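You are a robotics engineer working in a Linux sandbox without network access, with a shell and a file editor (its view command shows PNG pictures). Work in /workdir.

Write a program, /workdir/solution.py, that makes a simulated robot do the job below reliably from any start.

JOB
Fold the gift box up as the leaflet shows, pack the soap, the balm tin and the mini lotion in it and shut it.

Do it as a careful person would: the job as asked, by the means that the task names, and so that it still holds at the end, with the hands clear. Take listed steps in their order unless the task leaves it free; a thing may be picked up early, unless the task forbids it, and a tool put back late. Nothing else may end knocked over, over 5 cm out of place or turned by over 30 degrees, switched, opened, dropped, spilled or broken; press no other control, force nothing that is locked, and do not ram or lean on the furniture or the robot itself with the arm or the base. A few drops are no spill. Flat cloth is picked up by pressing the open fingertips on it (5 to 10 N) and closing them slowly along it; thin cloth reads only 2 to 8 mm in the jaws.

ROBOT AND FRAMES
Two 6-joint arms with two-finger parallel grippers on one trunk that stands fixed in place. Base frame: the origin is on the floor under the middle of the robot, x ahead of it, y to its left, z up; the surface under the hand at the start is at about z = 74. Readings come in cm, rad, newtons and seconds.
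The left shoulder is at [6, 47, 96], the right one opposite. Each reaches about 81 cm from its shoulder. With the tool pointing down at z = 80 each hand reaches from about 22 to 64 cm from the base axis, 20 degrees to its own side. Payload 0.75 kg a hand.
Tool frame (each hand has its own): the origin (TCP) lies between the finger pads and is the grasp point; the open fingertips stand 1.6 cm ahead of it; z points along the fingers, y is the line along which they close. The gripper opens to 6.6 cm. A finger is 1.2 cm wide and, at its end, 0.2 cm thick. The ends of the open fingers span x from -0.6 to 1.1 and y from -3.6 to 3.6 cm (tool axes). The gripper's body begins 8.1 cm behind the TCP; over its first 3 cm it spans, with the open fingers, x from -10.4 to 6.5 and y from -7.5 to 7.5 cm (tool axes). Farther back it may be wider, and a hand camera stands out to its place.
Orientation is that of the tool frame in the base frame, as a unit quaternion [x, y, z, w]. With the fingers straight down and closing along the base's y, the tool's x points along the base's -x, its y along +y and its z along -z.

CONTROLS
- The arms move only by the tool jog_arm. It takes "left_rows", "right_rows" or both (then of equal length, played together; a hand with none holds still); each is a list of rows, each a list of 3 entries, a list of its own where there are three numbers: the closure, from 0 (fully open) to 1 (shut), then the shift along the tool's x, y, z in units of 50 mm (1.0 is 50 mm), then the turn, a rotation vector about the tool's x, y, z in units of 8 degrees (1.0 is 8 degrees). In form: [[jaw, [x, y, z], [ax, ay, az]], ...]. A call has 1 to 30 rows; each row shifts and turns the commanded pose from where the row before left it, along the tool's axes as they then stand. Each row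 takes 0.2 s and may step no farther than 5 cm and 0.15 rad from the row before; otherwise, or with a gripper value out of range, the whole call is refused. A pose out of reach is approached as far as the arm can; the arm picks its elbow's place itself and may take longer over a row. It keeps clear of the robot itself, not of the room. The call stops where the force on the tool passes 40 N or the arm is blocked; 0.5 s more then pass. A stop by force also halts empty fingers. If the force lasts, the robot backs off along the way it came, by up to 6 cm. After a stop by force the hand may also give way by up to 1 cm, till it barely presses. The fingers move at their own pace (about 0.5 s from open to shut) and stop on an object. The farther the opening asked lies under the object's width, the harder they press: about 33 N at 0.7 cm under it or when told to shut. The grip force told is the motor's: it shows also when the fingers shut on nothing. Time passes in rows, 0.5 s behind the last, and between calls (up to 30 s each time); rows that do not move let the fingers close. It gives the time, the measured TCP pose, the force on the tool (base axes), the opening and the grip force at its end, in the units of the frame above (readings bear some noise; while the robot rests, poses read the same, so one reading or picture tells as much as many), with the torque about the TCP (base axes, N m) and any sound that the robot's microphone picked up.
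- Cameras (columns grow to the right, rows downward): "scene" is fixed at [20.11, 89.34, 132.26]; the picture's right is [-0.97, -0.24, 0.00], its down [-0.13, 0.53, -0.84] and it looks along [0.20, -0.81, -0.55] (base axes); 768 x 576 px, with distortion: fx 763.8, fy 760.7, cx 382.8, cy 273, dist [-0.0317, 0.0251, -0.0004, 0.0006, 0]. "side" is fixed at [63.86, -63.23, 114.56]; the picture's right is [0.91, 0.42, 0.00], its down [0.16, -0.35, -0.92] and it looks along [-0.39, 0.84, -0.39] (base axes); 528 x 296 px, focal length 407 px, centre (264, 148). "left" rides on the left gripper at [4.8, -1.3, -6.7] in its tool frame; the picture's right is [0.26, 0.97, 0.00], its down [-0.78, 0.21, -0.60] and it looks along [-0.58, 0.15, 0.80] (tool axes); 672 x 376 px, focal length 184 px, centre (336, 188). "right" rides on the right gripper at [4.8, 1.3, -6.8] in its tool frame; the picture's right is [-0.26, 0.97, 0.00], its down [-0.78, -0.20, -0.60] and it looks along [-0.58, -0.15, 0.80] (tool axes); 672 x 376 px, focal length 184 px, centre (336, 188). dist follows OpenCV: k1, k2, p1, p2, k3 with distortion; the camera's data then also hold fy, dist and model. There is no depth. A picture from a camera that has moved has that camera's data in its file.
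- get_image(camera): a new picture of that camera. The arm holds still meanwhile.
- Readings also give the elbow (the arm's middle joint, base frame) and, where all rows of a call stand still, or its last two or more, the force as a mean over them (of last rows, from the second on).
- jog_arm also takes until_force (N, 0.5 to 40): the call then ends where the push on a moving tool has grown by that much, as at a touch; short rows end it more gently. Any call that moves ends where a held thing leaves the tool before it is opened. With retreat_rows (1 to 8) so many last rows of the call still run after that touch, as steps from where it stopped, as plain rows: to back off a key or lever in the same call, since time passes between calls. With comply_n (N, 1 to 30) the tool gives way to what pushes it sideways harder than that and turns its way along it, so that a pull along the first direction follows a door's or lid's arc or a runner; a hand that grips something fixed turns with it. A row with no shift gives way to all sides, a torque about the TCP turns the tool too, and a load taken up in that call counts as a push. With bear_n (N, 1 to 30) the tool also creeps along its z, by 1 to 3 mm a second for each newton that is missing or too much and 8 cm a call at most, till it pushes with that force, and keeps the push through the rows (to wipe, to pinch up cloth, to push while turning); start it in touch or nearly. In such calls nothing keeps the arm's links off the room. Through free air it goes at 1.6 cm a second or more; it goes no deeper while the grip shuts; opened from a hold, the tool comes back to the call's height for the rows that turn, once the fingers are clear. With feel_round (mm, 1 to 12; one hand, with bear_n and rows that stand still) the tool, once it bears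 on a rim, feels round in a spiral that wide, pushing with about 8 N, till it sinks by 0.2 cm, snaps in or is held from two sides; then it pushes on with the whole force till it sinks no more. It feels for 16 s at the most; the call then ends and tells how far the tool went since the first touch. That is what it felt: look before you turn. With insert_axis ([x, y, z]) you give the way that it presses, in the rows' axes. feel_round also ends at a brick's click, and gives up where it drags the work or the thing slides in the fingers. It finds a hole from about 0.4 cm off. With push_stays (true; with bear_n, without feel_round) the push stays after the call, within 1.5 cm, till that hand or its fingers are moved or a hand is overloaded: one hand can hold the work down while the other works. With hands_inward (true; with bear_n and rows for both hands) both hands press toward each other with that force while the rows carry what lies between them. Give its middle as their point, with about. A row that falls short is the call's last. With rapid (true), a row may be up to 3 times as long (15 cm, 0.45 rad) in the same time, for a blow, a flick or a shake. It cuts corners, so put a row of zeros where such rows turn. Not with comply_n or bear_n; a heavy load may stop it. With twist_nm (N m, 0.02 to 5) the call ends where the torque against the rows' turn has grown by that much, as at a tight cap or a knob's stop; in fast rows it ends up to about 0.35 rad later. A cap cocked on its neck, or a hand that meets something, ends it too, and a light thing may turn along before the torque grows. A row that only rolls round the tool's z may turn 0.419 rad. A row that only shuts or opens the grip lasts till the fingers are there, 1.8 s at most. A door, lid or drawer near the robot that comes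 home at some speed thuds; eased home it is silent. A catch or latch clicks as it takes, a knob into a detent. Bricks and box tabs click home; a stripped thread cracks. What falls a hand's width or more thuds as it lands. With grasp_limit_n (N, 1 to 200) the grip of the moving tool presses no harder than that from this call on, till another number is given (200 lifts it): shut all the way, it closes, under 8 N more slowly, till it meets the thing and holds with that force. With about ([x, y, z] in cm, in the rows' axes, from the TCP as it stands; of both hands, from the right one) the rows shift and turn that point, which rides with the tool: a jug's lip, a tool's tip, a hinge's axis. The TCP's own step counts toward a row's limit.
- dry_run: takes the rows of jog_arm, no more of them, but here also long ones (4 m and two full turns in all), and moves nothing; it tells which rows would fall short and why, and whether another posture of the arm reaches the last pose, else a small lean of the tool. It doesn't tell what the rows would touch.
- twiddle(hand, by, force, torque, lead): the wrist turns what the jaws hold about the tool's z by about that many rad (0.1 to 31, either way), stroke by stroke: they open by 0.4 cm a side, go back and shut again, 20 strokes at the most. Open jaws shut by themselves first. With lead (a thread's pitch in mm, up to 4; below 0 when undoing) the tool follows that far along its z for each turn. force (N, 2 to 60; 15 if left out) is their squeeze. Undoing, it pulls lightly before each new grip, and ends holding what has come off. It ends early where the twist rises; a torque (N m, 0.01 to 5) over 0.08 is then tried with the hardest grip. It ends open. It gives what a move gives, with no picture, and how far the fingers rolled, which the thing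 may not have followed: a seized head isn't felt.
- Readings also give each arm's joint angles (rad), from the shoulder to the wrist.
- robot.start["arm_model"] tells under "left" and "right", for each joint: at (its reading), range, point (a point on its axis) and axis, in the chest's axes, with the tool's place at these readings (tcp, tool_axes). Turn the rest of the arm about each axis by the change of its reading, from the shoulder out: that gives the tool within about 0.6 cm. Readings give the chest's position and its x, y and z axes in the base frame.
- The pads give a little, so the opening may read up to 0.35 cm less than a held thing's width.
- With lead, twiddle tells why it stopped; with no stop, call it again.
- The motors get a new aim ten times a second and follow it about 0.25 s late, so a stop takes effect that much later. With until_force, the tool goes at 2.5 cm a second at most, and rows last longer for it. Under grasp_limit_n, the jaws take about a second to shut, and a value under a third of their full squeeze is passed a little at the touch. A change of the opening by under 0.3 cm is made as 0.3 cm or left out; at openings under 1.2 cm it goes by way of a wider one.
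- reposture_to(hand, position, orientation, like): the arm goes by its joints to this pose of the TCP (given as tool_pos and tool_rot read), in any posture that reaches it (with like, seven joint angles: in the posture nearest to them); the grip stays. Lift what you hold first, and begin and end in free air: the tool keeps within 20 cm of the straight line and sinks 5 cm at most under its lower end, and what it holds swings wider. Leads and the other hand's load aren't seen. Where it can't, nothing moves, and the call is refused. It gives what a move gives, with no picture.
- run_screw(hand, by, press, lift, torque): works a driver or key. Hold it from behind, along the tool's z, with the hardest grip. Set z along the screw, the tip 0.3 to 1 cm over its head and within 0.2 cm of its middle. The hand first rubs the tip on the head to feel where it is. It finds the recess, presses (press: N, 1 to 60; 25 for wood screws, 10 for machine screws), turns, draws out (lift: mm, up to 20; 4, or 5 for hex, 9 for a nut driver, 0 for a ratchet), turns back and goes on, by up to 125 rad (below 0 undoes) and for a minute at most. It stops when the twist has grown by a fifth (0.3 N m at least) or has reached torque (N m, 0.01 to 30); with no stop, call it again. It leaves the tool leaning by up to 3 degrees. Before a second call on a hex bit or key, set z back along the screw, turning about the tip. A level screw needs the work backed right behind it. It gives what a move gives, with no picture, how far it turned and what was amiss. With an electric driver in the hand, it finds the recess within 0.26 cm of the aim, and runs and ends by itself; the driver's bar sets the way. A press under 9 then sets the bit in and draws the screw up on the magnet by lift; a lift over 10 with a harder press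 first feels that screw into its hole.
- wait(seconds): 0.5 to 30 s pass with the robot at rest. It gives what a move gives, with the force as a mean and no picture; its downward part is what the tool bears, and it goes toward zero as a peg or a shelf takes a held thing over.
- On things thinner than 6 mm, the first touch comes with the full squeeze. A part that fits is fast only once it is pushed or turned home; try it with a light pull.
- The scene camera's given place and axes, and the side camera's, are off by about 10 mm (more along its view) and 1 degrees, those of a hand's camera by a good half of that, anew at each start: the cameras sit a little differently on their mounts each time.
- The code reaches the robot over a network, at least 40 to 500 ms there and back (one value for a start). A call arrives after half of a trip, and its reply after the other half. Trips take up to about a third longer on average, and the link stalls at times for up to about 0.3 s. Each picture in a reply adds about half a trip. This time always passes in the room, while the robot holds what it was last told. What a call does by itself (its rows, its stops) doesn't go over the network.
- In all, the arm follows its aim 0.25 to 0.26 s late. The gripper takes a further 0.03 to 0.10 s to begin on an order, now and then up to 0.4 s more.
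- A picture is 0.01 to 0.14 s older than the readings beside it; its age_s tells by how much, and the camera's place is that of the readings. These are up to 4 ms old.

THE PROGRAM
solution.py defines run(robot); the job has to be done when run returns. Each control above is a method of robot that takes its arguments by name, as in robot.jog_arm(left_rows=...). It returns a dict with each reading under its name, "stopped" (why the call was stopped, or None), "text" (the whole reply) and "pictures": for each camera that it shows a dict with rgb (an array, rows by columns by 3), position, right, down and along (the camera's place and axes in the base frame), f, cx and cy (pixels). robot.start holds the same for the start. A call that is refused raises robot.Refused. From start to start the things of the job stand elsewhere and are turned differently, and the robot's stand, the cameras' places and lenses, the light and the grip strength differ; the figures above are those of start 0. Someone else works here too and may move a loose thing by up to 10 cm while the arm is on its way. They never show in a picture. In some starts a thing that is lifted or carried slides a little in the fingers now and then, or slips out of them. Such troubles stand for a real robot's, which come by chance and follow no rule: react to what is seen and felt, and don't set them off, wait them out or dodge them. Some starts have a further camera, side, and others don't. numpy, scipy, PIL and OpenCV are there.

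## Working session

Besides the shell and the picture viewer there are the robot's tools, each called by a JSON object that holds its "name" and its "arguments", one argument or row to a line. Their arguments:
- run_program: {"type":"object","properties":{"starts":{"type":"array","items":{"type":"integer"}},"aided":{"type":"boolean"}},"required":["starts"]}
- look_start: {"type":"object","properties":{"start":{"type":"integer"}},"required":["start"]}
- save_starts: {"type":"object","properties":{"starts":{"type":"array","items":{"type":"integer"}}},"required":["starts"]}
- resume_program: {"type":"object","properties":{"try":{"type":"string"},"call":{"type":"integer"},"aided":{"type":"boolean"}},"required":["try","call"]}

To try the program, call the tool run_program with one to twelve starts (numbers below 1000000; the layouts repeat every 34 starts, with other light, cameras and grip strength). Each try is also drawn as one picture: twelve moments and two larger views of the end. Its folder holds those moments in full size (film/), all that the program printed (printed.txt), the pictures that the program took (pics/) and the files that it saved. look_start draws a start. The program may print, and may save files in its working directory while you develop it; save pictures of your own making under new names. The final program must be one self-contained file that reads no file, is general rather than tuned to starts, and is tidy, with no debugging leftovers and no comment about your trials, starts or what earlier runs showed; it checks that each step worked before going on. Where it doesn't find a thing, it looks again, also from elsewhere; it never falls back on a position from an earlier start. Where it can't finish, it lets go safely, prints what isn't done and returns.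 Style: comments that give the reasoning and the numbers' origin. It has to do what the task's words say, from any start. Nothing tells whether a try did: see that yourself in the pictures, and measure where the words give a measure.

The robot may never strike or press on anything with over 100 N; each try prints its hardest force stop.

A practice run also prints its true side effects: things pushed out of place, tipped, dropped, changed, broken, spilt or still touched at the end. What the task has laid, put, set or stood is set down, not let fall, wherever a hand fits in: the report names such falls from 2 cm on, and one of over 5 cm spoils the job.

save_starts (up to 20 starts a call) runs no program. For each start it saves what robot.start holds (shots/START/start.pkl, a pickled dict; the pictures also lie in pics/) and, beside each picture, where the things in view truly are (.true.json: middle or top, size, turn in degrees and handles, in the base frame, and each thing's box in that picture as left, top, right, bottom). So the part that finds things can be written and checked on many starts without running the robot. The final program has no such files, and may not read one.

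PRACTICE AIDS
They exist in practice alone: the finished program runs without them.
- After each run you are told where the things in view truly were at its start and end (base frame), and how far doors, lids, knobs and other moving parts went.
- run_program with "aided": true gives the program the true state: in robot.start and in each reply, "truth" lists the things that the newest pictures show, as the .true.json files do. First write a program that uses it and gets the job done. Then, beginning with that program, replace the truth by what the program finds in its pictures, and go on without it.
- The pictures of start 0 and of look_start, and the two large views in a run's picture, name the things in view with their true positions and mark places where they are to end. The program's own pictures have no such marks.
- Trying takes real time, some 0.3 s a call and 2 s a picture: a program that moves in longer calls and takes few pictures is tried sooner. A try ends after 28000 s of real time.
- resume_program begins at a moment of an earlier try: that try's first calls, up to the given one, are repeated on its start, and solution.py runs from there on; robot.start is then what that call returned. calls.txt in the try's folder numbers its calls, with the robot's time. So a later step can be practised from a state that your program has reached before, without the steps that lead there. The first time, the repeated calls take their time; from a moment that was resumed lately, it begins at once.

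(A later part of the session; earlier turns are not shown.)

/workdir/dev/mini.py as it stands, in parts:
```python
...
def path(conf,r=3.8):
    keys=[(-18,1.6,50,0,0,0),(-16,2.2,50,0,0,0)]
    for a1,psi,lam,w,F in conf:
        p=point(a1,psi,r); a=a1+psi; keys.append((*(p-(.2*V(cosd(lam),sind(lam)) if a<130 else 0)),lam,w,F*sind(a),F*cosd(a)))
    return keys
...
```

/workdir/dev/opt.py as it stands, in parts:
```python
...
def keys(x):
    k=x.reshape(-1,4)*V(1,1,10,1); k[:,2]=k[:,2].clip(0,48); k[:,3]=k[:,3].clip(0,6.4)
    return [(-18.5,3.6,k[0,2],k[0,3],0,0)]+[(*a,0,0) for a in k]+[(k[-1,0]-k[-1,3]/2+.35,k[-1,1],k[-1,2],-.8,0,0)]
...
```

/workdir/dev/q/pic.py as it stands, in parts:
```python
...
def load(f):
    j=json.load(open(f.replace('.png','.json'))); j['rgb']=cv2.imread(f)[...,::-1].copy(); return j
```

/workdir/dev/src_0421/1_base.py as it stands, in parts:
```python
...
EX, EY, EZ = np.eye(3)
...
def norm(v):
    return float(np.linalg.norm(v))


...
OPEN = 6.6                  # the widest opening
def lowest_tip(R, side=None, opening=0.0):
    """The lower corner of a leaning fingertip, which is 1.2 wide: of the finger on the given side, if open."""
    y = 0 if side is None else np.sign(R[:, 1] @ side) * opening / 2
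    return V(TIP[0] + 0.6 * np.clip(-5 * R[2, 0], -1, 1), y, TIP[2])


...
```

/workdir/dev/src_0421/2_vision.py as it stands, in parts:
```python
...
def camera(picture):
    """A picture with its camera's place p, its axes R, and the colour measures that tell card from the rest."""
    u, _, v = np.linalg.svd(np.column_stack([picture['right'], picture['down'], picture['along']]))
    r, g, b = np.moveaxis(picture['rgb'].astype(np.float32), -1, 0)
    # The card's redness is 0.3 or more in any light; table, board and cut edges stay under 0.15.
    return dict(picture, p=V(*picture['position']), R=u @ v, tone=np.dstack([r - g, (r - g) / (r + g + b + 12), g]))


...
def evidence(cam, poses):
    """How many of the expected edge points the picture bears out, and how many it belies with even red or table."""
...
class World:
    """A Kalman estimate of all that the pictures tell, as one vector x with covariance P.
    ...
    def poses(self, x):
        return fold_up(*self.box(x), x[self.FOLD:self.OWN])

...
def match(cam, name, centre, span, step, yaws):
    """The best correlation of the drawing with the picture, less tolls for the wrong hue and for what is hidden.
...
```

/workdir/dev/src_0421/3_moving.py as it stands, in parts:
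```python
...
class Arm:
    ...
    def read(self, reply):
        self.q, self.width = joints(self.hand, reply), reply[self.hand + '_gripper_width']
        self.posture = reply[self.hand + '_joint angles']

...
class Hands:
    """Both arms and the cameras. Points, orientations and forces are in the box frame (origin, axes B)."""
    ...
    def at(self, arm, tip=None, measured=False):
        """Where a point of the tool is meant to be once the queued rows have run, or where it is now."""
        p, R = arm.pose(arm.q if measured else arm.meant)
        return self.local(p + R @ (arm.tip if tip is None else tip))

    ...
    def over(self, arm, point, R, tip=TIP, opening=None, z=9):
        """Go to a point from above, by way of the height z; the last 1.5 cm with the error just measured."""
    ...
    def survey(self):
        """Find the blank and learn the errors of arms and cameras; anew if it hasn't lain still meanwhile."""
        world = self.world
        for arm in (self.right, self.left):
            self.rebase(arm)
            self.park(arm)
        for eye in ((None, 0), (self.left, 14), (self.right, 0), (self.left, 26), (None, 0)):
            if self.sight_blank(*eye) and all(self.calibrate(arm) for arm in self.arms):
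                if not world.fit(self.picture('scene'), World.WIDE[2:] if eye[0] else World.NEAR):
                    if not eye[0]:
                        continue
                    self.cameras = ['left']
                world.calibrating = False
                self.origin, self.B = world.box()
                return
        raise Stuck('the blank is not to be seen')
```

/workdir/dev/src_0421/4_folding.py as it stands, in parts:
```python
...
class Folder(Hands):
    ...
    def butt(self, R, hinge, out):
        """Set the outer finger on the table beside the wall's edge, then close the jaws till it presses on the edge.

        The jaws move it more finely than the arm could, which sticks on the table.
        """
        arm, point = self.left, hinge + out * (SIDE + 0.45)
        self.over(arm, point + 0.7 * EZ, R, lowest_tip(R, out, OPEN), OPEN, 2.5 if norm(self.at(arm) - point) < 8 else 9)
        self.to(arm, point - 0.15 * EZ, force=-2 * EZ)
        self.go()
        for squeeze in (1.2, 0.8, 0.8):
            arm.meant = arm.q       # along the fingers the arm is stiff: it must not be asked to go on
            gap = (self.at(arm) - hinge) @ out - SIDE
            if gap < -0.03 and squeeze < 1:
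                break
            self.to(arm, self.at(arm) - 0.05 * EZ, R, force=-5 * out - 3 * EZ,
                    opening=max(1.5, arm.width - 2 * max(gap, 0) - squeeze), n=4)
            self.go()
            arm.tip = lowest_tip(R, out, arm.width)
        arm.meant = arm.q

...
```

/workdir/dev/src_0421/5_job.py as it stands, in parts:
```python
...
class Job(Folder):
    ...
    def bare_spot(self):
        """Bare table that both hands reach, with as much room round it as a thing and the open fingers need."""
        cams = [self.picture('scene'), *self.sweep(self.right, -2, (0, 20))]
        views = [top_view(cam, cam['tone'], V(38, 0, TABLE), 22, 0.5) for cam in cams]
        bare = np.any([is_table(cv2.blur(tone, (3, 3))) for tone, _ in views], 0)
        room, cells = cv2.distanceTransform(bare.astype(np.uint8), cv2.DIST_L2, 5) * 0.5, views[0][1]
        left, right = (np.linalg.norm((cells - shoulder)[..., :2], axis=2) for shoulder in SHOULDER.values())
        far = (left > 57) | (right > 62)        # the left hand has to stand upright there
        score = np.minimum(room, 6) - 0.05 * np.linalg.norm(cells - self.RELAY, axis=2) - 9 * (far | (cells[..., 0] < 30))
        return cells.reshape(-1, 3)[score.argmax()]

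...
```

```bash
cd /workdir && grep -h CHECK runs/097*/log.txt | awk '{print $3}' | sort | uniq -c; python3 - <<'E'
import glob,pickle,re,numpy as np,os
S=pickle.load(open(sorted(glob.glob('runs/097_start322/w*.pkl'))[3],'rb')); print(S['D']['T'].keys())
# from the FIND lines: truth of each good while on the board
for f in sorted(glob.glob('runs/*/log.txt')):
    prev={}
    for l in open(f):
        m=re.match(r'#(\d+) FIND (\w+) (\w+) span.*\| ([-\d.]+),([-\d.]+),([-\d.]+) yaw ([-\d.]+)',l)
        if m and not l.rstrip().endswith('?'):
            g=m[2]; c=np.array([float(m[i]) for i in (4,5,6)])
            if g in prev and prev[g][1] and np.linalg.norm(c-prev[g][0])>1: print(f,m[1],g,prev[g][0],c)
            prev[g]=[c,True]
        elif re.match(r'#\d+ (grasp|shove|turn_length|slide|let_go)',l):
            for v in prev.values(): v[1]=False
E
```

```text
      7 SLSLSl!
     20 Sl!Sl!Sl!
dict_keys(['gift_box', 'soap', 'inside', 'tin', 'lotion', 'near_side', 'near_back_ear', 'parts_board', 'near_front_ear', 'back_wall', 'front_wall', 'near_wing', 'wall_top', 'inner_wall', 'lid', 'far_side', 'flap', 'far_wing', 'far_back_ear', 'leaflet', 'far_front_ear'])
runs/050_start8/log.txt 283 soap [ 41.3 -11.7  75.9] [29.9 -4.8 75.1]
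runs/050_start8/log.txt 292 soap [29.9 -4.8 75.1] [36.5 14.5 81.1]
runs/050_start8/log.txt 297 soap [36.5 14.5 81.1] [36.2 14.6 75.4]
runs/050_start8/log.txt 316 tin [ 50.1 -11.7  75.8] [29.6 -4.8 75. ]
runs/050_start8/log.txt 325 tin [29.6 -4.8 75. ] [44.  16.5 81.1]
runs/050_start8/log.txt 330 tin [44.  16.5 81.1] [43.9 16.5 75.3]
runs/050_start8/log.txt 349 lotion [ 58.7 -13.7  75.9] [29.7 -5.2 75.1]
runs/051_start8/log.txt 282 soap [ 41.3 -11.7  75.9] [29.7  1.2 75.1]
runs/051_start8/log.txt 292 soap [29.7  1.2 75.1] [37.1 14.9 80.5]
runs/051_start8/log.txt 297 soap [37.1 14.9 80.5] [36.9 14.3 75.4]
runs/051_start8/log.txt 315 tin [ 50.1 -11.7  75.8] [29.9  2.3 75. ]
runs/051_start8/log.txt 325 tin [29.9  2.3 75. ] [44.4 16.5 81.1]
runs/051_start8/log.txt 330 tin [44.4 16.5 81.1] [43.9 16.  75.3]
runs/051_start8/log.txt 348 lotion [ 58.7 -13.7  75.9] [29.6  1.4 75.1]
runs/051_start8/log.txt 358 lotion [29.6  1.4 75.1] [39.5 20.2 81.1]
runs/051_start8/log.txt 363 lotion [39.5 20.2 81.1] [39.7 20.2 75.4]
runs/052_start1/log.txt 269 soap [ 50.8 -18.1  75.9] [37.1  1.  75.1]
runs/052_start1/log.txt 279 soap [37.1  1.  75.1] [36.6 14.7 81.3]
runs/052_start1/log.txt 284 soap [36.6 14.7 81.3] [36.  14.4 75.4]
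runs/052_start1/log.txt 302 tin [ 42.1 -16.3  75.8] [36.7  0.9 75. ]
runs/052_start1/log.txt 312 tin [36.7  0.9 75. ] [44.3 16.1 81.6]
runs/052_start1/log.txt 317 tin [44.3 16.1 81.6] [43.6 16.2 75.3]
runs/052_start1/log.txt 335 lotion [ 34.1 -12.6  75.9] [36.1  1.1 75.1]
runs/052_start1/log.txt 339 lotion [36.1  1.1 75.1] [44.3 -0.1 75.1]
runs/052_start1/log.txt 377 lotion [44.3 -0.1 75.1] [36.2  1.3 75.1]
runs/052_start1/log.txt 387 lotion [36.2  1.3 75.1] [39.6 20.6 81.3]
runs/052_start1/log.txt 392 lotion [39.6 20.6 81.3] [36.9 20.  75.4]
runs/052_start12/log.txt 262 soap [ 52.  -15.3  75.9] [30.   2.4 75.1]
runs/052_start12/log.txt 273 soap [30.   2.4 75.1] [36.1 15.  80.9]
runs/052_start12/log.txt 278 soap [36.1 15.  80.9] [36.4 15.3 75.4]
runs/052_start12/log.txt 296 tin [ 44.3 -19.6  75.8] [30.2  2.1 75. ]
runs/052_start12/log.txt 306 tin [30.2  2.1 75. ] [44.5 17.  81.6]
runs/052_start12/log.txt 311 tin [44.5 17.  81.6] [43.2 17.2 75.3]
runs/052_start12/log.txt 329 lotion [ 35.8 -22.1  75.9] [30.   2.5 75.1]
runs/052_start12/log.txt 339 lotion [30.   2.5 75.1] [39.9 21.  81.4]
runs/052_start12/log.txt 344 lotion [39.9 21.  81.4] [37.9 20.7 75.4]
runs/052_start29/log.txt 278 soap [ 45.3 -11.7  75.9] [30.2  2.1 75.1]
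runs/052_start29/log.txt 289 soap [30.2  2.1 75.1] [36.4 14.9 81.1]
runs/052_start29/log.txt 294 soap [36.4 14.9 81.1] [36.3 15.1 75.4]
runs/052_start29/log.txt 312 tin [53.1 -7.6 75.8] [30.3  2.2 75. ]
runs/052_start29/log.txt 322 tin [30.3  2.2 75. ] [44.1 17.1 81.2]
runs/052_start29/log.txt 327 tin [44.1 17.1 81.2] [43.7 17.4 75.3]
runs/052_start3/log.txt 262 soap [43.8 -4.8 75.9] [40.2  3.7 75.1]
runs/052_start3/log.txt 273 soap [40.2  3.7 75.1] [35.8 14.5 81.2]
runs/052_start3/log.txt 278 soap [35.8 14.5 81.2] [35.7 14.5 75.4]
runs/052_start3/log.txt 315 tin [46.2 -6.7 75.8] [41.3  3.8 75. ]
runs/052_start3/log.txt 325 tin [41.3  3.8 75. ] [43.4 16.1 80.9]
runs/052_start3/log.txt 330 tin [43.4 16.1 80.9] [43.5 16.3 75.3]
runs/052_start3/log.txt 349 lotion [ 44.5 -22.4  75.9] [40.5  3.5 75.1]
runs/052_start3/log.txt 359 lotion [40.5  3.5 75.1] [39.6 20.3 81.1]
runs/052_start3/log.txt 364 lotion [39.6 20.3 81.1] [37.2 19.8 75.4]
runs/059_start29/log.txt 343 lotion [61.7 -5.5 75.9] [63.1 -5.1 75.9]
runs/059_start29/log.txt 353 lotion [63.1 -5.1 75.9] [64.5 -4.5 75.9]
runs/059_start29/log.txt 373 lotion [64.2 -4.8 75.9] [66.  -4.2 75.4]
runs/061_start29/log.txt 348 lotion [61.7 -5.5 75.9] [30.1  2.6 75.1]
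runs/061_start29/log.txt 363 lotion [30.1  2.6 75.1] [39.1 21.2 75.4]
runs/063_start29/log.txt 382 lotion [62.7 -5.6 75.9] [30.5  2.  75.1]
runs/063_start29/log.txt 400 lotion [30.5  2.  75.1] [39.  20.9 75.4]
runs/064_start106/log.txt 267 soap [ 30.  -21.1  75.9] [35.8  2.5 75.1]
runs/064_start106/log.txt 283 soap [35.8  2.5 75.1] [36.3 14.8 75.4]
runs/064_start106/log.txt 304 tin [ 37.4 -16.2  75.8] [35.4  1.7 75. ]
runs/064_start106/log.txt 350 tin [29.7  1.3 75. ] [43.3 16.4 75.3]
runs/064_start106/log.txt 371 lotion [ 45.7 -13.1  75.9] [35.5  1.8 75.1]
runs/064_start106/log.txt 387 lotion [35.5  1.8 75.1] [38.7 20.5 75.4]
runs/064_start108/log.txt 265 soap [ 40.6 -23.2  75.9] [ 42.8 -21.2  75.9]
runs/064_start108/log.txt 298 soap [ 42.8 -21.2  75.9] [35.6  2.4 75.1]
runs/064_start108/log.txt 314 soap [35.6  2.4 75.1] [36.7 15.3 75.4]
runs/064_start108/log.txt 335 tin [ 48.3 -18.3  75.8] [35.2  1.7 75. ]
runs/064_start108/log.txt 350 tin [35.2  1.7 75. ] [44.3 17.1 75.3]
runs/064_start108/log.txt 394 lotion [ 54.1 -13.2  75.9] [35.   2.1 75.1]
runs/064_start108/log.txt 410 lotion [35.   2.1 75.1] [39.2 20.9 75.4]
runs/064_start119/log.txt 264 soap [ 41.  -24.6  75.9] [34.1  2.  75.1]
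runs/064_start119/log.txt 279 soap [34.1  2.  75.1] [36.2 14.9 75.4]
runs/064_start119/log.txt 300 tin [ 43.3 -16.   75.8] [33.9  1.9 75. ]
runs/064_start119/log.txt 315 tin [33.9  1.9 75. ] [43.7 16.7 75.3]
runs/064_start119/log.txt 336 lotion [47.4 -8.2 75.9] [34.1  1.7 75.1]
runs/064_start119/log.txt 351 lotion [34.1  1.7 75.1] [38.8 20.7 75.4]
runs/064_start121/log.txt 273 soap [ 64.1 -18.2  75.9] [35.3  1.8 75.1]
runs/064_start121/log.txt 277 soap [35.3  1.8 75.1] [39.8 -4.4 75.1]
runs/064_start121/log.txt 296 soap [39.8 -4.4 75.1] [34.   2.8 75.1]
runs/064_start121/log.txt 311 soap [34.   2.8 75.1] [36.6 15.1 75.4]
runs/064_start121/log.txt 332 tin [ 56.6 -22.8  75.8] [35.2  1.7 75. ]
runs/064_start121/log.txt 347 tin [35.2  1.7 75. ] [43.7 17.2 75.3]
runs/064_start121/log.txt 368 lotion [ 48.2 -25.6  75.9] [34.8  2.  75.1]
runs/064_start121/log.txt 384 lotion [34.8  2.  75.1] [38.7 21.  75.4]
runs/067_start127/log.txt 267 soap [ 63.  -19.5  75.9] [ 60.7 -17.4  75.9]
runs/067_start127/log.txt 279 soap [ 60.7 -17.4  75.9] [34.9  2.7 75.1]
runs/067_start127/log.txt 294 soap [34.9  2.7 75.1] [36.8 15.5 75.4]
runs/067_start127/log.txt 315 tin [ 55.1 -14.8  75.8] [34.8  2.3 75. ]
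runs/067_start127/log.txt 330 tin [34.8  2.3 75. ] [43.9 17.4 75.3]
runs/067_start127/log.txt 374 lotion [37.1  0.7 75.1] [39.1 21.3 75.4]
runs/070_start136/log.txt 316 soap [ 49.9 -13.7  75.9] [39.7  3.2 75.1]
runs/070_start136/log.txt 332 soap [39.7  3.2 75.1] [37.3 15.  75.4]
runs/070_start136/log.txt 354 tin [ 41.2 -12.3  75.8] [39.3  2.8 75. ]
runs/070_start136/log.txt 358 tin [39.3  2.8 75. ] [44.4  0.6 75. ]
runs/070_start136/log.txt 359 tin [44.4  0.6 75. ] [45.8 -0.  75. ]
runs/070_start136/log.txt 378 tin [45.8 -0.  75. ] [39.5  2.7 75. ]
runs/070_start136/log.txt 394 tin [39.5  2.7 75. ] [44.4 16.8 75.3]
runs/070_start136/log.txt 418 lotion [33.  -8.9 75.9] [39.3  2.9 75.1]
runs/070_start136/log.txt 435 lotion [39.3  2.9 75.1] [39.5 20.8 75.4]
runs/071_start138/log.txt 257 soap [49.9 -2.6 75.9] [29.6  2.1 75.1]
runs/071_start138/log.txt 273 soap [29.6  2.1 75.1] [36.1 14.7 75.4]
runs/071_start138/log.txt 295 tin [ 45.8 -10.5  75.8] [29.9  2.  75. ]
runs/071_start141/log.txt 378 soap [ 51.4 -34.   75.9] [34.5  2.  75.1]
runs/071_start141/log.txt 395 soap [34.5  2.  75.1] [36.5 15.1 75.4]
runs/071_start141/log.txt 417 tin [ 49.1 -25.5  75.8] [35.   1.9 75. ]
runs/071_start141/log.txt 433 tin [35.   1.9 75. ] [43.5 16.8 75.3]
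runs/071_start141/log.txt 455 lotion [ 48.9 -16.6  75.9] [34.6  1.9 75.1]
runs/071_start141/log.txt 471 lotion [34.6  1.9 75.1] [38.8 21.1 75.4]
runs/071_start143/log.txt 283 soap [ 41.5 -29.2  75.9] [30.1  3.1 75.1]
runs/071_start143/log.txt 299 soap [30.1  3.1 75.1] [37.1 15.4 75.4]
runs/071_start143/log.txt 321 tin [ 45.9 -21.6  75.8] [30.1  3.4 75. ]
runs/071_start143/log.txt 337 tin [30.1  3.4 75. ] [44.4 17.4 75.3]
runs/071_start143/log.txt 359 lotion [ 52.1 -15.2  75.9] [30.2  2.9 75.1]
runs/071_start143/log.txt 375 lotion [30.2  2.9 75.1] [39.5 21.4 75.4]
runs/071_start144/log.txt 275 soap [ 41.4 -11.6  75.9] [29.9  2.6 75.1]
runs/071_start144/log.txt 291 soap [29.9  2.6 75.1] [36.5 15.2 75.4]
runs/071_start144/log.txt 313 tin [ 50.2 -11.6  75.8] [29.9  2.2 75. ]
runs/071_start144/log.txt 329 tin [29.9  2.2 75. ] [43.6 16.7 75.3]
runs/071_start144/log.txt 351 lotion [ 58.8 -13.6  75.9] [29.8  2.2 75.1]
runs/071_start144/log.txt 367 lotion [29.8  2.2 75.1] [38.6 20.7 75.4]
runs/071_start146/log.txt 257 soap [ 36.5 -15.9  75.9] [30.   1.7 75.1]
runs/071_start146/log.txt 274 soap [30.   1.7 75.1] [36.1 14.8 75.4]
runs/071_start146/log.txt 296 tin [42.8 -9.7 75.8] [29.9  1.8 75. ]
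runs/071_start146/log.txt 312 tin [29.9  1.8 75. ] [43.7 16.8 75.3]
runs/071_start146/log.txt 334 lotion [50.3 -5.  75.9] [29.8  1.9 75.1]
runs/071_start147/log.txt 276 soap [ 53.3 -14.1  75.9] [29.8  1.8 75.1]
runs/071_start147/log.txt 293 soap [29.8  1.8 75.1] [36.5 14.9 75.4]
runs/071_start147/log.txt 315 tin [ 45.9 -18.9  75.8] [30.   1.8 75. ]
runs/071_start147/log.txt 331 tin [30.   1.8 75. ] [43.8 17.  75.3]
runs/071_start147/log.txt 353 lotion [ 37.6 -22.   75.9] [29.9  1.9 75.1]
runs/071_start147/log.txt 370 lotion [29.9  1.9 75.1] [38.4 20.5 75.4]
runs/071_start149/log.txt 335 soap [ 35.9 -29.8  75.9] [29.7  2.1 75.1]
runs/071_start149/log.txt 352 soap [29.7  2.1 75.1] [36.5 15.2 75.4]
runs/071_start149/log.txt 374 tin [ 44.4 -27.4  75.8] [29.8  2.2 75. ]
runs/071_start149/log.txt 402 tin [29.8  2.2 75. ] [43.9 17.3 75.3]
runs/071_start149/log.txt 424 lotion [ 53.2 -27.   75.9] [29.9  2.  75.1]
runs/071_start149/log.txt 441 lotion [29.9  2.  75.1] [39.  21.3 75.4]
runs/071_start150/log.txt 264 soap [ 46.4 -30.9  75.9] [34.7  2.1 75.1]
runs/071_start150/log.txt 280 soap [34.7  2.1 75.1] [36.8 15.2 75.4]
runs/071_start150/log.txt 302 tin [ 38.6 -26.7  75.8] [35.1  2.5 75. ]
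runs/071_start150/log.txt 318 tin [35.1  2.5 75. ] [44.1 16.8 75.3]
runs/071_start150/log.txt 340 lotion [ 31.9 -20.9  75.9] [34.5  2.1 75.1]
runs/071_start150/log.txt 357 lotion [34.5  2.1 75.1] [38.9 20.8 75.4]
runs/074_start146/log.txt 257 soap [ 36.5 -15.9  75.9] [29.7  1.7 75.1]
runs/074_start146/log.txt 304 tin [42.8 -9.7 75.8] [29.7 -3.7 75. ]
runs/074_start146/log.txt 350 lotion [50.3 -5.  75.9] [29.8 -3.2 75.1]
runs/075_start146/log.txt 256 soap [ 36.5 -15.9  75.9] [34.7  1.1 75.1]
runs/075_start146/log.txt 362 tin [42.8 -9.7 75.8] [34.9  1.5 75. ]
runs/075_start146/log.txt 406 tin [41.2  3.1 75. ] [43.6 16.9 75.3]
runs/075_start146/log.txt 427 lotion [50.3 -5.  75.9] [34.5  1.5 75.1]
runs/081_start204/log.txt 452 lotion [38.8  3.1 75.1] [44.3  2.9 75.1]
runs/081_start204/log.txt 455 lotion [44.3  2.9 75.1] [45.3  2.8 75.1]
runs/081_start209/log.txt 296 tin [35.   1.8 75. ] [29.4 -5.3 75. ]
runs/088_start211/log.txt 291 tin [ 46.  -21.7  75.8] [ 45.6 -24.7  75.8]
runs/091_start222/log.txt 286 soap [ 46.4 -13.9  75.9] [ 47.  -16.1  75.9]
runs/091_start224/log.txt 296 soap [34.9  1.5 75.1] [27.9 -1.1 75.1]
runs/091_start224/log.txt 299 soap [27.9 -1.1 75.1] [26.2 -1.8 75.1]
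```

```bash
cd /workdir && cat dev/q/allfit.py | head -30; cat > dev/q/chk.py <<'E'
import sys,glob,re,pickle,numpy as np
sys.path.insert(0,'/workdir'); import solution as S
for d in sorted(glob.glob('/workdir/runs/'+sys.argv[1]+'*')):
    for l in open(d+'/log.txt'):
        if ' CHECK ' in l:
            n=l.split()[0][1:]; E=pickle.load(open(f'{d}/ex{n}.pkl','rb'))
            W=S.World.__new__(S.World); W.x,W.P,W.mount,W.calibrating=E['x'],E['P'],E['mount'],False
            out=[]
            for c in E['cams']:
                c=dict(S.camera(c),p=c['p'],R=c['R'])
                r=[]
                for sh in ((0,0),(2.5,0),(0,2.5),(-2,-2),(6,5)):
                    x=W.x.copy(); x[36:38]+=sh; r.append('%d/%d'%S.evidence(c,W.poses(x)))
                out.append(c['name'][0]+' '+' '.join(r))
            print(d[-3:],n,l.split()[2][-3:],' | '.join(out))
E
python3 dev/q/chk.py 09
```

```text
"""replay all looks with variants: allfit.py PREFIX part"""
import sys,pickle,numpy as np,glob,re
exec(''.join(open(f).read() for f in sorted(glob.glob('/workdir/src/*.py'))))
cv2.setNumThreads(1)
res={}
for r in sorted(glob.glob('runs/'+sys.argv[1]+'*'))[int(sys.argv[2])::2]:
    L=open(r+'/log.txt').read(); n0=int(re.search(r'== #(\d+) t=\d+ raise_back',L)[1])
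    looks=[int(n) for n in re.findall(r'#(\d+) LOOK',L) if int(n)<n0+10]
    for n in looks:
        try: S=pickle.load(open(f'{r}/ex{n}.pkl','rb'))
        except: continue
        T=S['T']; out=f"{r[-3:]} #{n} {list(S['doubts'])[:1]}"
        cams=[dict(c,tone=camera(c)['tone']) for c in S['cams']]; worst=0
        for v in ('old','rev'):
            W=World.__new__(World); W.x,W.P,W.mount,W.calibrating=S['x'].copy(),S['P'].copy(),S['mount'],False
            ok=W.explain(cams[::-1] if v=='rev' else cams,S['doubts'],S['wide'])
            b=T['gift_box']; eb=V(*b['centre'][:2],b['yaw'])-V(*W.box()[0][:2],W.yaw)-S['t0']
            e={c:W.angle(c)-T[c]['now'] for c in CREASES if c in T and not T[c].get('old')}
            k=max(e,key=lambda c:abs(e[c])); res.setdefault(v,[]).append([norm(eb[:2]),abs(eb[2]),abs(e[k]),not ok]); worst=max(worst,abs(e[k])/7,norm(eb[:2])/0.6,1.1*(not ok))
            out+=f" | {v}{'' if ok else '!'} {norm(eb[:2]):.1f} {eb[2]:.1f} {k} {e[k]:+.0f}"
        if worst>1: print(out)
for v,e in res.items(): print(v,len(e),np.mean(e,0).round(2),np.max(e,0).round(1))
220 274 Sl! s 314/21 104/241 90/189 11/305 32/293 | l 29/8 0/66 0/44 0/41 1/63
220 312 Sl! s 311/11 102/236 85/202 12/323 32/284 | l 41/19 0/70 0/60 1/63 2/88
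220 352 Sl! s 303/12 99/241 79/195 13/301 31/293 | l 14/15 0/38 0/0 0/47 0/0
209 264 Sl! s 360/16 133/204 111/239 15/296 42/297 | l 4/13 0/21 0/0 0/33 0/0
209 303 Sl! s 359/14 130/197 92/242 14/317 43/306 | l 36/6 0/62 0/58 0/35 1/71
304 277 Sl! s 272/15 24/190 160/152 23/281 3/219 | l 1/47 2/49 0/24 1/39 0/18
304 315 Sl! s 279/12 27/197 153/165 21/297 2/199 | l 33/46 6/65 1/47 0/48 1/68
304 325 Sl! s 394/24 99/280 149/246 29/388 4/341 | l 62/27 1/71 0/92 0/108 0/152
304 353 Sl! s 270/14 23/185 147/144 24/285 2/190 | l 21/26 1/53 0/32 0/39 0/40
308 310 Sl! s 229/5 116/168 56/163 55/245 19/296 | l 29/3 0/53 0/42 1/58 1/62
308 320 Sl! s 268/3 93/163 86/147 34/263 29/241 | l 66/29 1/76 23/67 0/103 0/142
308 348 Sl! s 224/1 110/189 54/158 40/222 20/286 | l 72/28 6/94 7/97 0/95 4/118
322 337 Sl! s 355/14 123/230 141/189 14/271 57/343 | l 31/16 1/47 0/34 0/34 0/56
322 375 Sl! s 343/14 127/203 128/191 10/315 58/344 | l 30/2 1/57 0/47 0/35 1/61
322 415 Sl! s 343/17 122/213 115/187 10/278 61/338 | l 0/0 0/0 0/0 0/30 0/0
331 305 Sl! s 345/13 122/199 104/204 27/231 40/318 | l 0/0 0/9 0/0 0/26 0/0
331 343 Sl! s 334/14 127/205 94/195 25/266 39/319 | l 33/1 0/62 0/43 0/40 0/57
331 353 Sl! s 341/9 141/212 93/207 22/286 15/277 | l 56/19 0/73 1/85 0/102 1/148
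331 381 Sl! s 335/12 118/223 95/195 26/255 35/323 | l 0/0 0/0 0/0 0/16 0/0
342 299 Sl! s 329/10 120/189 122/184 12/285 47/357 | l 35/4 1/50 1/51 0/31 1/71
342 337 Sl! s 332/9 114/192 116/183 12/280 45/357 | l 47/26 12/78 9/90 1/74 2/104
349 312 Sl! s 364/17 57/323 162/236 1/299 2/409 | l 6/0 0/0 0/0 0/32 0/0
349 351 Sl! s 325/10 67/281 153/194 0/317 2/371 | l 40/13 0/72 0/42 1/55 1/83
349 389 Sl! s 384/13 77/312 143/238 0/304 2/379 | l 13/9 0/22 0/2 0/48 0/0
351 282 Sl! s 298/17 31/218 162/189 17/299 6/269 | l 61/12 2/103 23/111 0/94 0/161
351 320 Sl! s 289/17 29/204 163/151 19/299 7/225 | l 43/11 0/77 1/62 0/43 1/75
360 297 Sl! s 156/0 11/153 121/60 34/154 5/205 | l 16/32 0/43 4/81 0/20 0/121
360 335 Sl! s 161/0 16/130 128/45 36/150 9/164 | l 26/2 0/32 0/37 1/26 0/40
360 345 Sl! s 325/0 104/147 187/154 148/184 10/218 | l 35/33 9/63 0/80 1/101 0/120
360 374 Sl! s 159/0 20/133 122/65 38/128 8/173 | l 27/55 13/56 0/75 2/36 1/87
```

```bash
cd /workdir && python3 - <<'E'
import re
p='src/3_moving.py'; s=open(p).read()
s=s.replace("""                    self.cameras = ['left']
""","""                    self.cameras = ['right', 'left']        # the scene camera sees too little of the box
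""")
open(p,'w').write(s)
p='src/4_folding.py'; s=open(p).read()
s=s.replace("""        self.over(arm, point + 0.7 * EZ, R, lowest_tip(R, out, OPEN), OPEN, 2.5 if norm(self.at(arm) - point) < 8 else 9)
""","""        close_by = norm(self.at(arm) - point) < 8
        self.over(arm, point + 0.7 * EZ, R, lowest_tip(R, out, OPEN), OPEN, 2.5 if close_by else 9)
""")
open(p,'w').write(s)
p='src/5_job.py'; s=open(p).read()
s=s.replace("""        far = (left > 57) | (right > 62)        # the left hand has to stand upright there
        score = np.minimum(room, 6) - 0.05 * np.linalg.norm(cells - self.RELAY, axis=2) - 9 * (far | (cells[..., 0] < 30))
""","""        # The left hand has to stand upright there, and both have to keep off the robot's own platform.
        barred = (left > 57) | (right > 62) | (cells[..., 0] < 30)
        score = np.minimum(room, 6) - 0.05 * np.linalg.norm(cells - self.RELAY, axis=2) - 9 * barred
""")
open(p,'w').write(s)
E
cat > dev/x_noscene.py <<'E'

_sv0 = Hands.survey
def _sv(s):
    _sv0(s); s.cameras = ['right', 'left']
Hands.survey = _sv
E
dev/mk dev/x_noscene.py
```

```text
(no output)
```

{"name": "run_program", "arguments": {
  "starts": [226,227],
  "aided": true
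}}

```text
start 226: the program ran to its end; ended at 1689 s after 715 calls; force stops 0; side effects: none; picture: runs/098_start226/film.png
truly, at the start (base frame, cm): gift box middle [33.9, 11.4, 74.1], turned 14.0 degrees; soap middle [42.7, -24.2, 75.9], turned 116.0 degrees; gift box inside top [33.8, 11.6, 74.3], turned 14.0 degrees; balm tin middle [50.7, -20.2, 75.8], turned 100.0 degrees; mini lotion middle [59.3, -18.2, 75.9], turned -165.0 degrees; parts board middle [51.0, -21.2, 74.4], turned 110.0 degrees; gift box inner wall middle [37.4, -3.0, 74.1], turned to 0.0 degrees (shut 90.0, open 0.0); gift box wall top middle [36.8, -0.3, 74.1], turned to -0.0 degrees (shut 90.0, open 0.0); gift box left side middle [23.1, 8.8, 74.1], turned to 0.0 degrees (shut 90.0, open 0.0); gift box front wall middle [36.1, 2.3, 74.1], turned to -0.0 degrees (shut 90.0, open 0.0); gift box left back ear middle [21.0, 17.8, 74.1], turned to 0.0 degrees (shut 90.0, open 0.0); gift box left front ear middle [25.4, -0.5, 74.1], turned to -0.0 degrees (shut 90.0, open 0.0); gift box back wall middle [31.7, 20.4, 74.1], turned to -0.0 degrees (shut 90.0, open 0.0); gift box right front ear middle [46.9, 4.8, 74.1], turned to -0.0 degrees (shut 90.0, open 0.0); gift box left lid wing middle [19.8, 26.9, 74.1], turned to 0.0 degrees (shut 90.0, open 0.0); gift box right side middle [44.6, 14.0, 74.1], turned to 0.0 degrees (shut 90.0, open 0.0)
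truly, at the end (base frame, cm): gift box middle [38.9, 17.7, 74.1], turned 14.0 degrees; soap middle [36.2, 15.7, 75.4], turned -166.0 degrees; gift box inside top [38.8, 17.9, 74.3], turned 14.0 degrees; balm tin middle [34.5, 1.9, 75.0], turned 128.0 degrees; mini lotion middle [59.4, -18.3, 75.9], turned -165.0 degrees; gift box lid flap middle [34.1, 36.8, 87.8], turned to 59.0 degrees (shut 90.0, open 0.0); parts board middle [51.0, -21.2, 74.4], turned 110.0 degrees; gift box lid middle [35.2, 32.6, 81.6], turned to 0.2 degrees (shut 90.0, open 0.0); gift box right lid wing middle [43.5, 33.6, 83.1], turned to 86.4 degrees (shut 90.0, open 0.0); gift box left lid wing middle [27.3, 29.6, 83.1], turned to 85.7 degrees (shut 90.0, open 0.0); gift box back wall middle [36.8, 26.2, 75.7], turned to 41.4 degrees (shut 90.0, open 0.0); gift box right back ear middle [43.1, 25.7, 76.6], turned to 87.0 degrees (shut 90.0, open 0.0); gift box left back ear middle [31.4, 22.8, 76.6], turned to 86.9 degrees (shut 90.0, open 0.0); gift box right side middle [47.3, 19.8, 76.6], turned to 89.2 degrees (shut 90.0, open 0.0); gift box left side middle [30.5, 15.6, 76.6], turned to 89.2 degrees (shut 90.0, open 0.0); gift box wall top middle [40.5, 11.3, 79.0], turned to 88.7 degrees (shut 90.0, open 0.0)
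truly, parts that move: gift box inner wall turns from 90 (shut) to 0 (open) degrees: 0 at the start, 0 to 107.9 on the way, 90.5 at the end; gift box wall top turns from 90 (shut) to 0 (open) degrees: -0 at the start, -0.2 to 97.1 on the way, 88.7 at the end; gift box left side turns from 90 (shut) to 0 (open) degrees: 0 at the start, 0 to 143.5 on the way, 89.2 at the end; gift box front wall turns from 90 (shut) to 0 (open) degrees: -0 at the start, -0.4 to 90.2 on the way, 89.4 at the end; gift box left back ear turns from 90 (shut) to 0 (open) degrees: 0 at the start, -20.9 to 149.9 on the way, 86.9 at the end; gift box left front ear turns from 90 (shut) to 0 (open) degrees: -0 at the start, -20.9 to 150.3 on the way, 89.6 at the end; gift box back wall turns from 90 (shut) to 0 (open) degrees: -0 at the start, -1.4 to 44.8 on the way, 41.4 at the end; gift box right front ear turns from 90 (shut) to 0 (open) degrees: -0 at the start, -19.6 to 150.1 on the way, 89.6 at the end
stopped at pack the lotion does not lie flat

start 227: the program ran to its end; ended at 1122 s after 528 calls; force stops 0; side effects: none; picture: runs/098_start227/film.png
truly, at the start (base frame, cm): gift box middle [33.5, 26.5, 74.1], turned 2.0 degrees; soap middle [44.6, -3.6, 75.9], turned -41.0 degrees; gift box inside top [33.5, 26.7, 74.3], turned 2.0 degrees; balm tin middle [38.8, -10.3, 75.8], turned -57.0 degrees; mini lotion middle [31.7, -15.5, 75.9], turned 38.0 degrees; gift box right back ear middle [44.2, 36.2, 74.1], turned to 0.0 degrees (shut 90.0, open 0.0); gift box right side middle [44.5, 26.9, 74.1], turned to 0.0 degrees (shut 90.0, open 0.0); gift box right lid wing middle [42.8, 45.3, 74.1], turned to 0.0 degrees (shut 90.0, open 0.0); gift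 box back wall middle [33.1, 35.8, 74.1], turned to -0.0 degrees (shut 90.0, open 0.0); gift box lid middle [32.8, 44.6, 74.1], turned to 0.0 degrees (shut 90.0, open 0.0); gift box right front ear middle [44.9, 17.4, 74.1], turned to -0.0 degrees (shut 90.0, open 0.0); parts board middle [38.2, -9.5, 74.4], turned -47.0 degrees; gift box front wall middle [33.8, 17.2, 74.1], turned to -0.0 degrees (shut 90.0, open 0.0); leaflet middle [70.7, 23.6, 87.3], turned -89.0 degrees; gift box lid flap middle [32.5, 53.0, 74.1], turned to 0.0 degrees (shut 90.0, open 0.0); gift box left back ear middle [22.1, 35.4, 74.1], turned to 0.0 degrees (shut 90.0, open 0.0)
truly, at the end (base frame, cm): gift box middle [38.2, 17.0, 74.1], turned 15.0 degrees; soap middle [35.8, 14.9, 75.4], turned 13.0 degrees; gift box inside top [38.2, 17.2, 74.3], turned 15.0 degrees; balm tin middle [43.1, 16.9, 75.3], turned 32.0 degrees; mini lotion middle [37.7, 21.1, 75.4], turned 105.0 degrees; gift box back wall middle [36.5, 23.8, 76.6], turned to 87.5 degrees (shut 90.0, open 0.0); parts board middle [38.2, -9.6, 74.4], turned -47.0 degrees; gift box left back ear middle [30.8, 21.9, 76.6], turned to 89.5 degrees (shut 90.0, open 0.0); gift box right back ear middle [42.4, 24.9, 76.6], turned to 89.5 degrees (shut 90.0, open 0.0); gift box lid middle [38.1, 17.7, 78.8], turned to 93.6 degrees (shut 90.0, open 0.0); gift box left lid wing middle [30.1, 15.3, 77.0], turned to 87.8 degrees (shut 90.0, open 0.0); gift box right lid wing middle [46.1, 19.5, 77.0], turned to 88.0 degrees (shut 90.0, open 0.0); gift box left side middle [29.9, 14.8, 76.6], turned to 89.4 degrees (shut 90.0, open 0.0); gift box right side middle [46.6, 19.2, 76.6], turned to 89.4 degrees (shut 90.0, open 0.0);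 gift box wall top middle [39.9, 10.6, 79.0], turned to 88.5 degrees (shut 90.0, open 0.0); gift box lid flap middle [39.7, 11.4, 76.7], turned to 86.1 degrees (shut 90.0, open 0.0)
truly, parts that move: gift box right back ear turns from 90 (shut) to 0 (open) degrees: 0 at the start, -14.7 to 150.2 on the way, 89.5 at the end; gift box right side turns from 90 (shut) to 0 (open) degrees: 0 at the start, 0 to 141.6 on the way, 89.4 at the end; gift box right lid wing turns from 90 (shut) to 0 (open) degrees: 0 at the start, 0 to 147.4 on the way, 88 at the end; gift box back wall turns from 90 (shut) to 0 (open) degrees: -0 at the start, -1.2 to 90.5 on the way, 87.5 at the end; gift box lid turns from 90 (shut) to 0 (open) degrees: 0 at the start, -1.7 to 93.6 on the way, 93.6 at the end; gift box right front ear turns from 90 (shut) to 0 (open) degrees: -0 at the start, -14.7 to 148.8 on the way, 89.6 at the end; gift box front wall turns from 90 (shut) to 0 (open) degrees: -0 at the start, -1.6 to 90.5 on the way, 89.4 at the end; gift box lid flap turns from 90 (shut) to 0 (open) degrees: 0 at the start, -26.8 to 113.4 on the way, 86.1 at the end
finished
```

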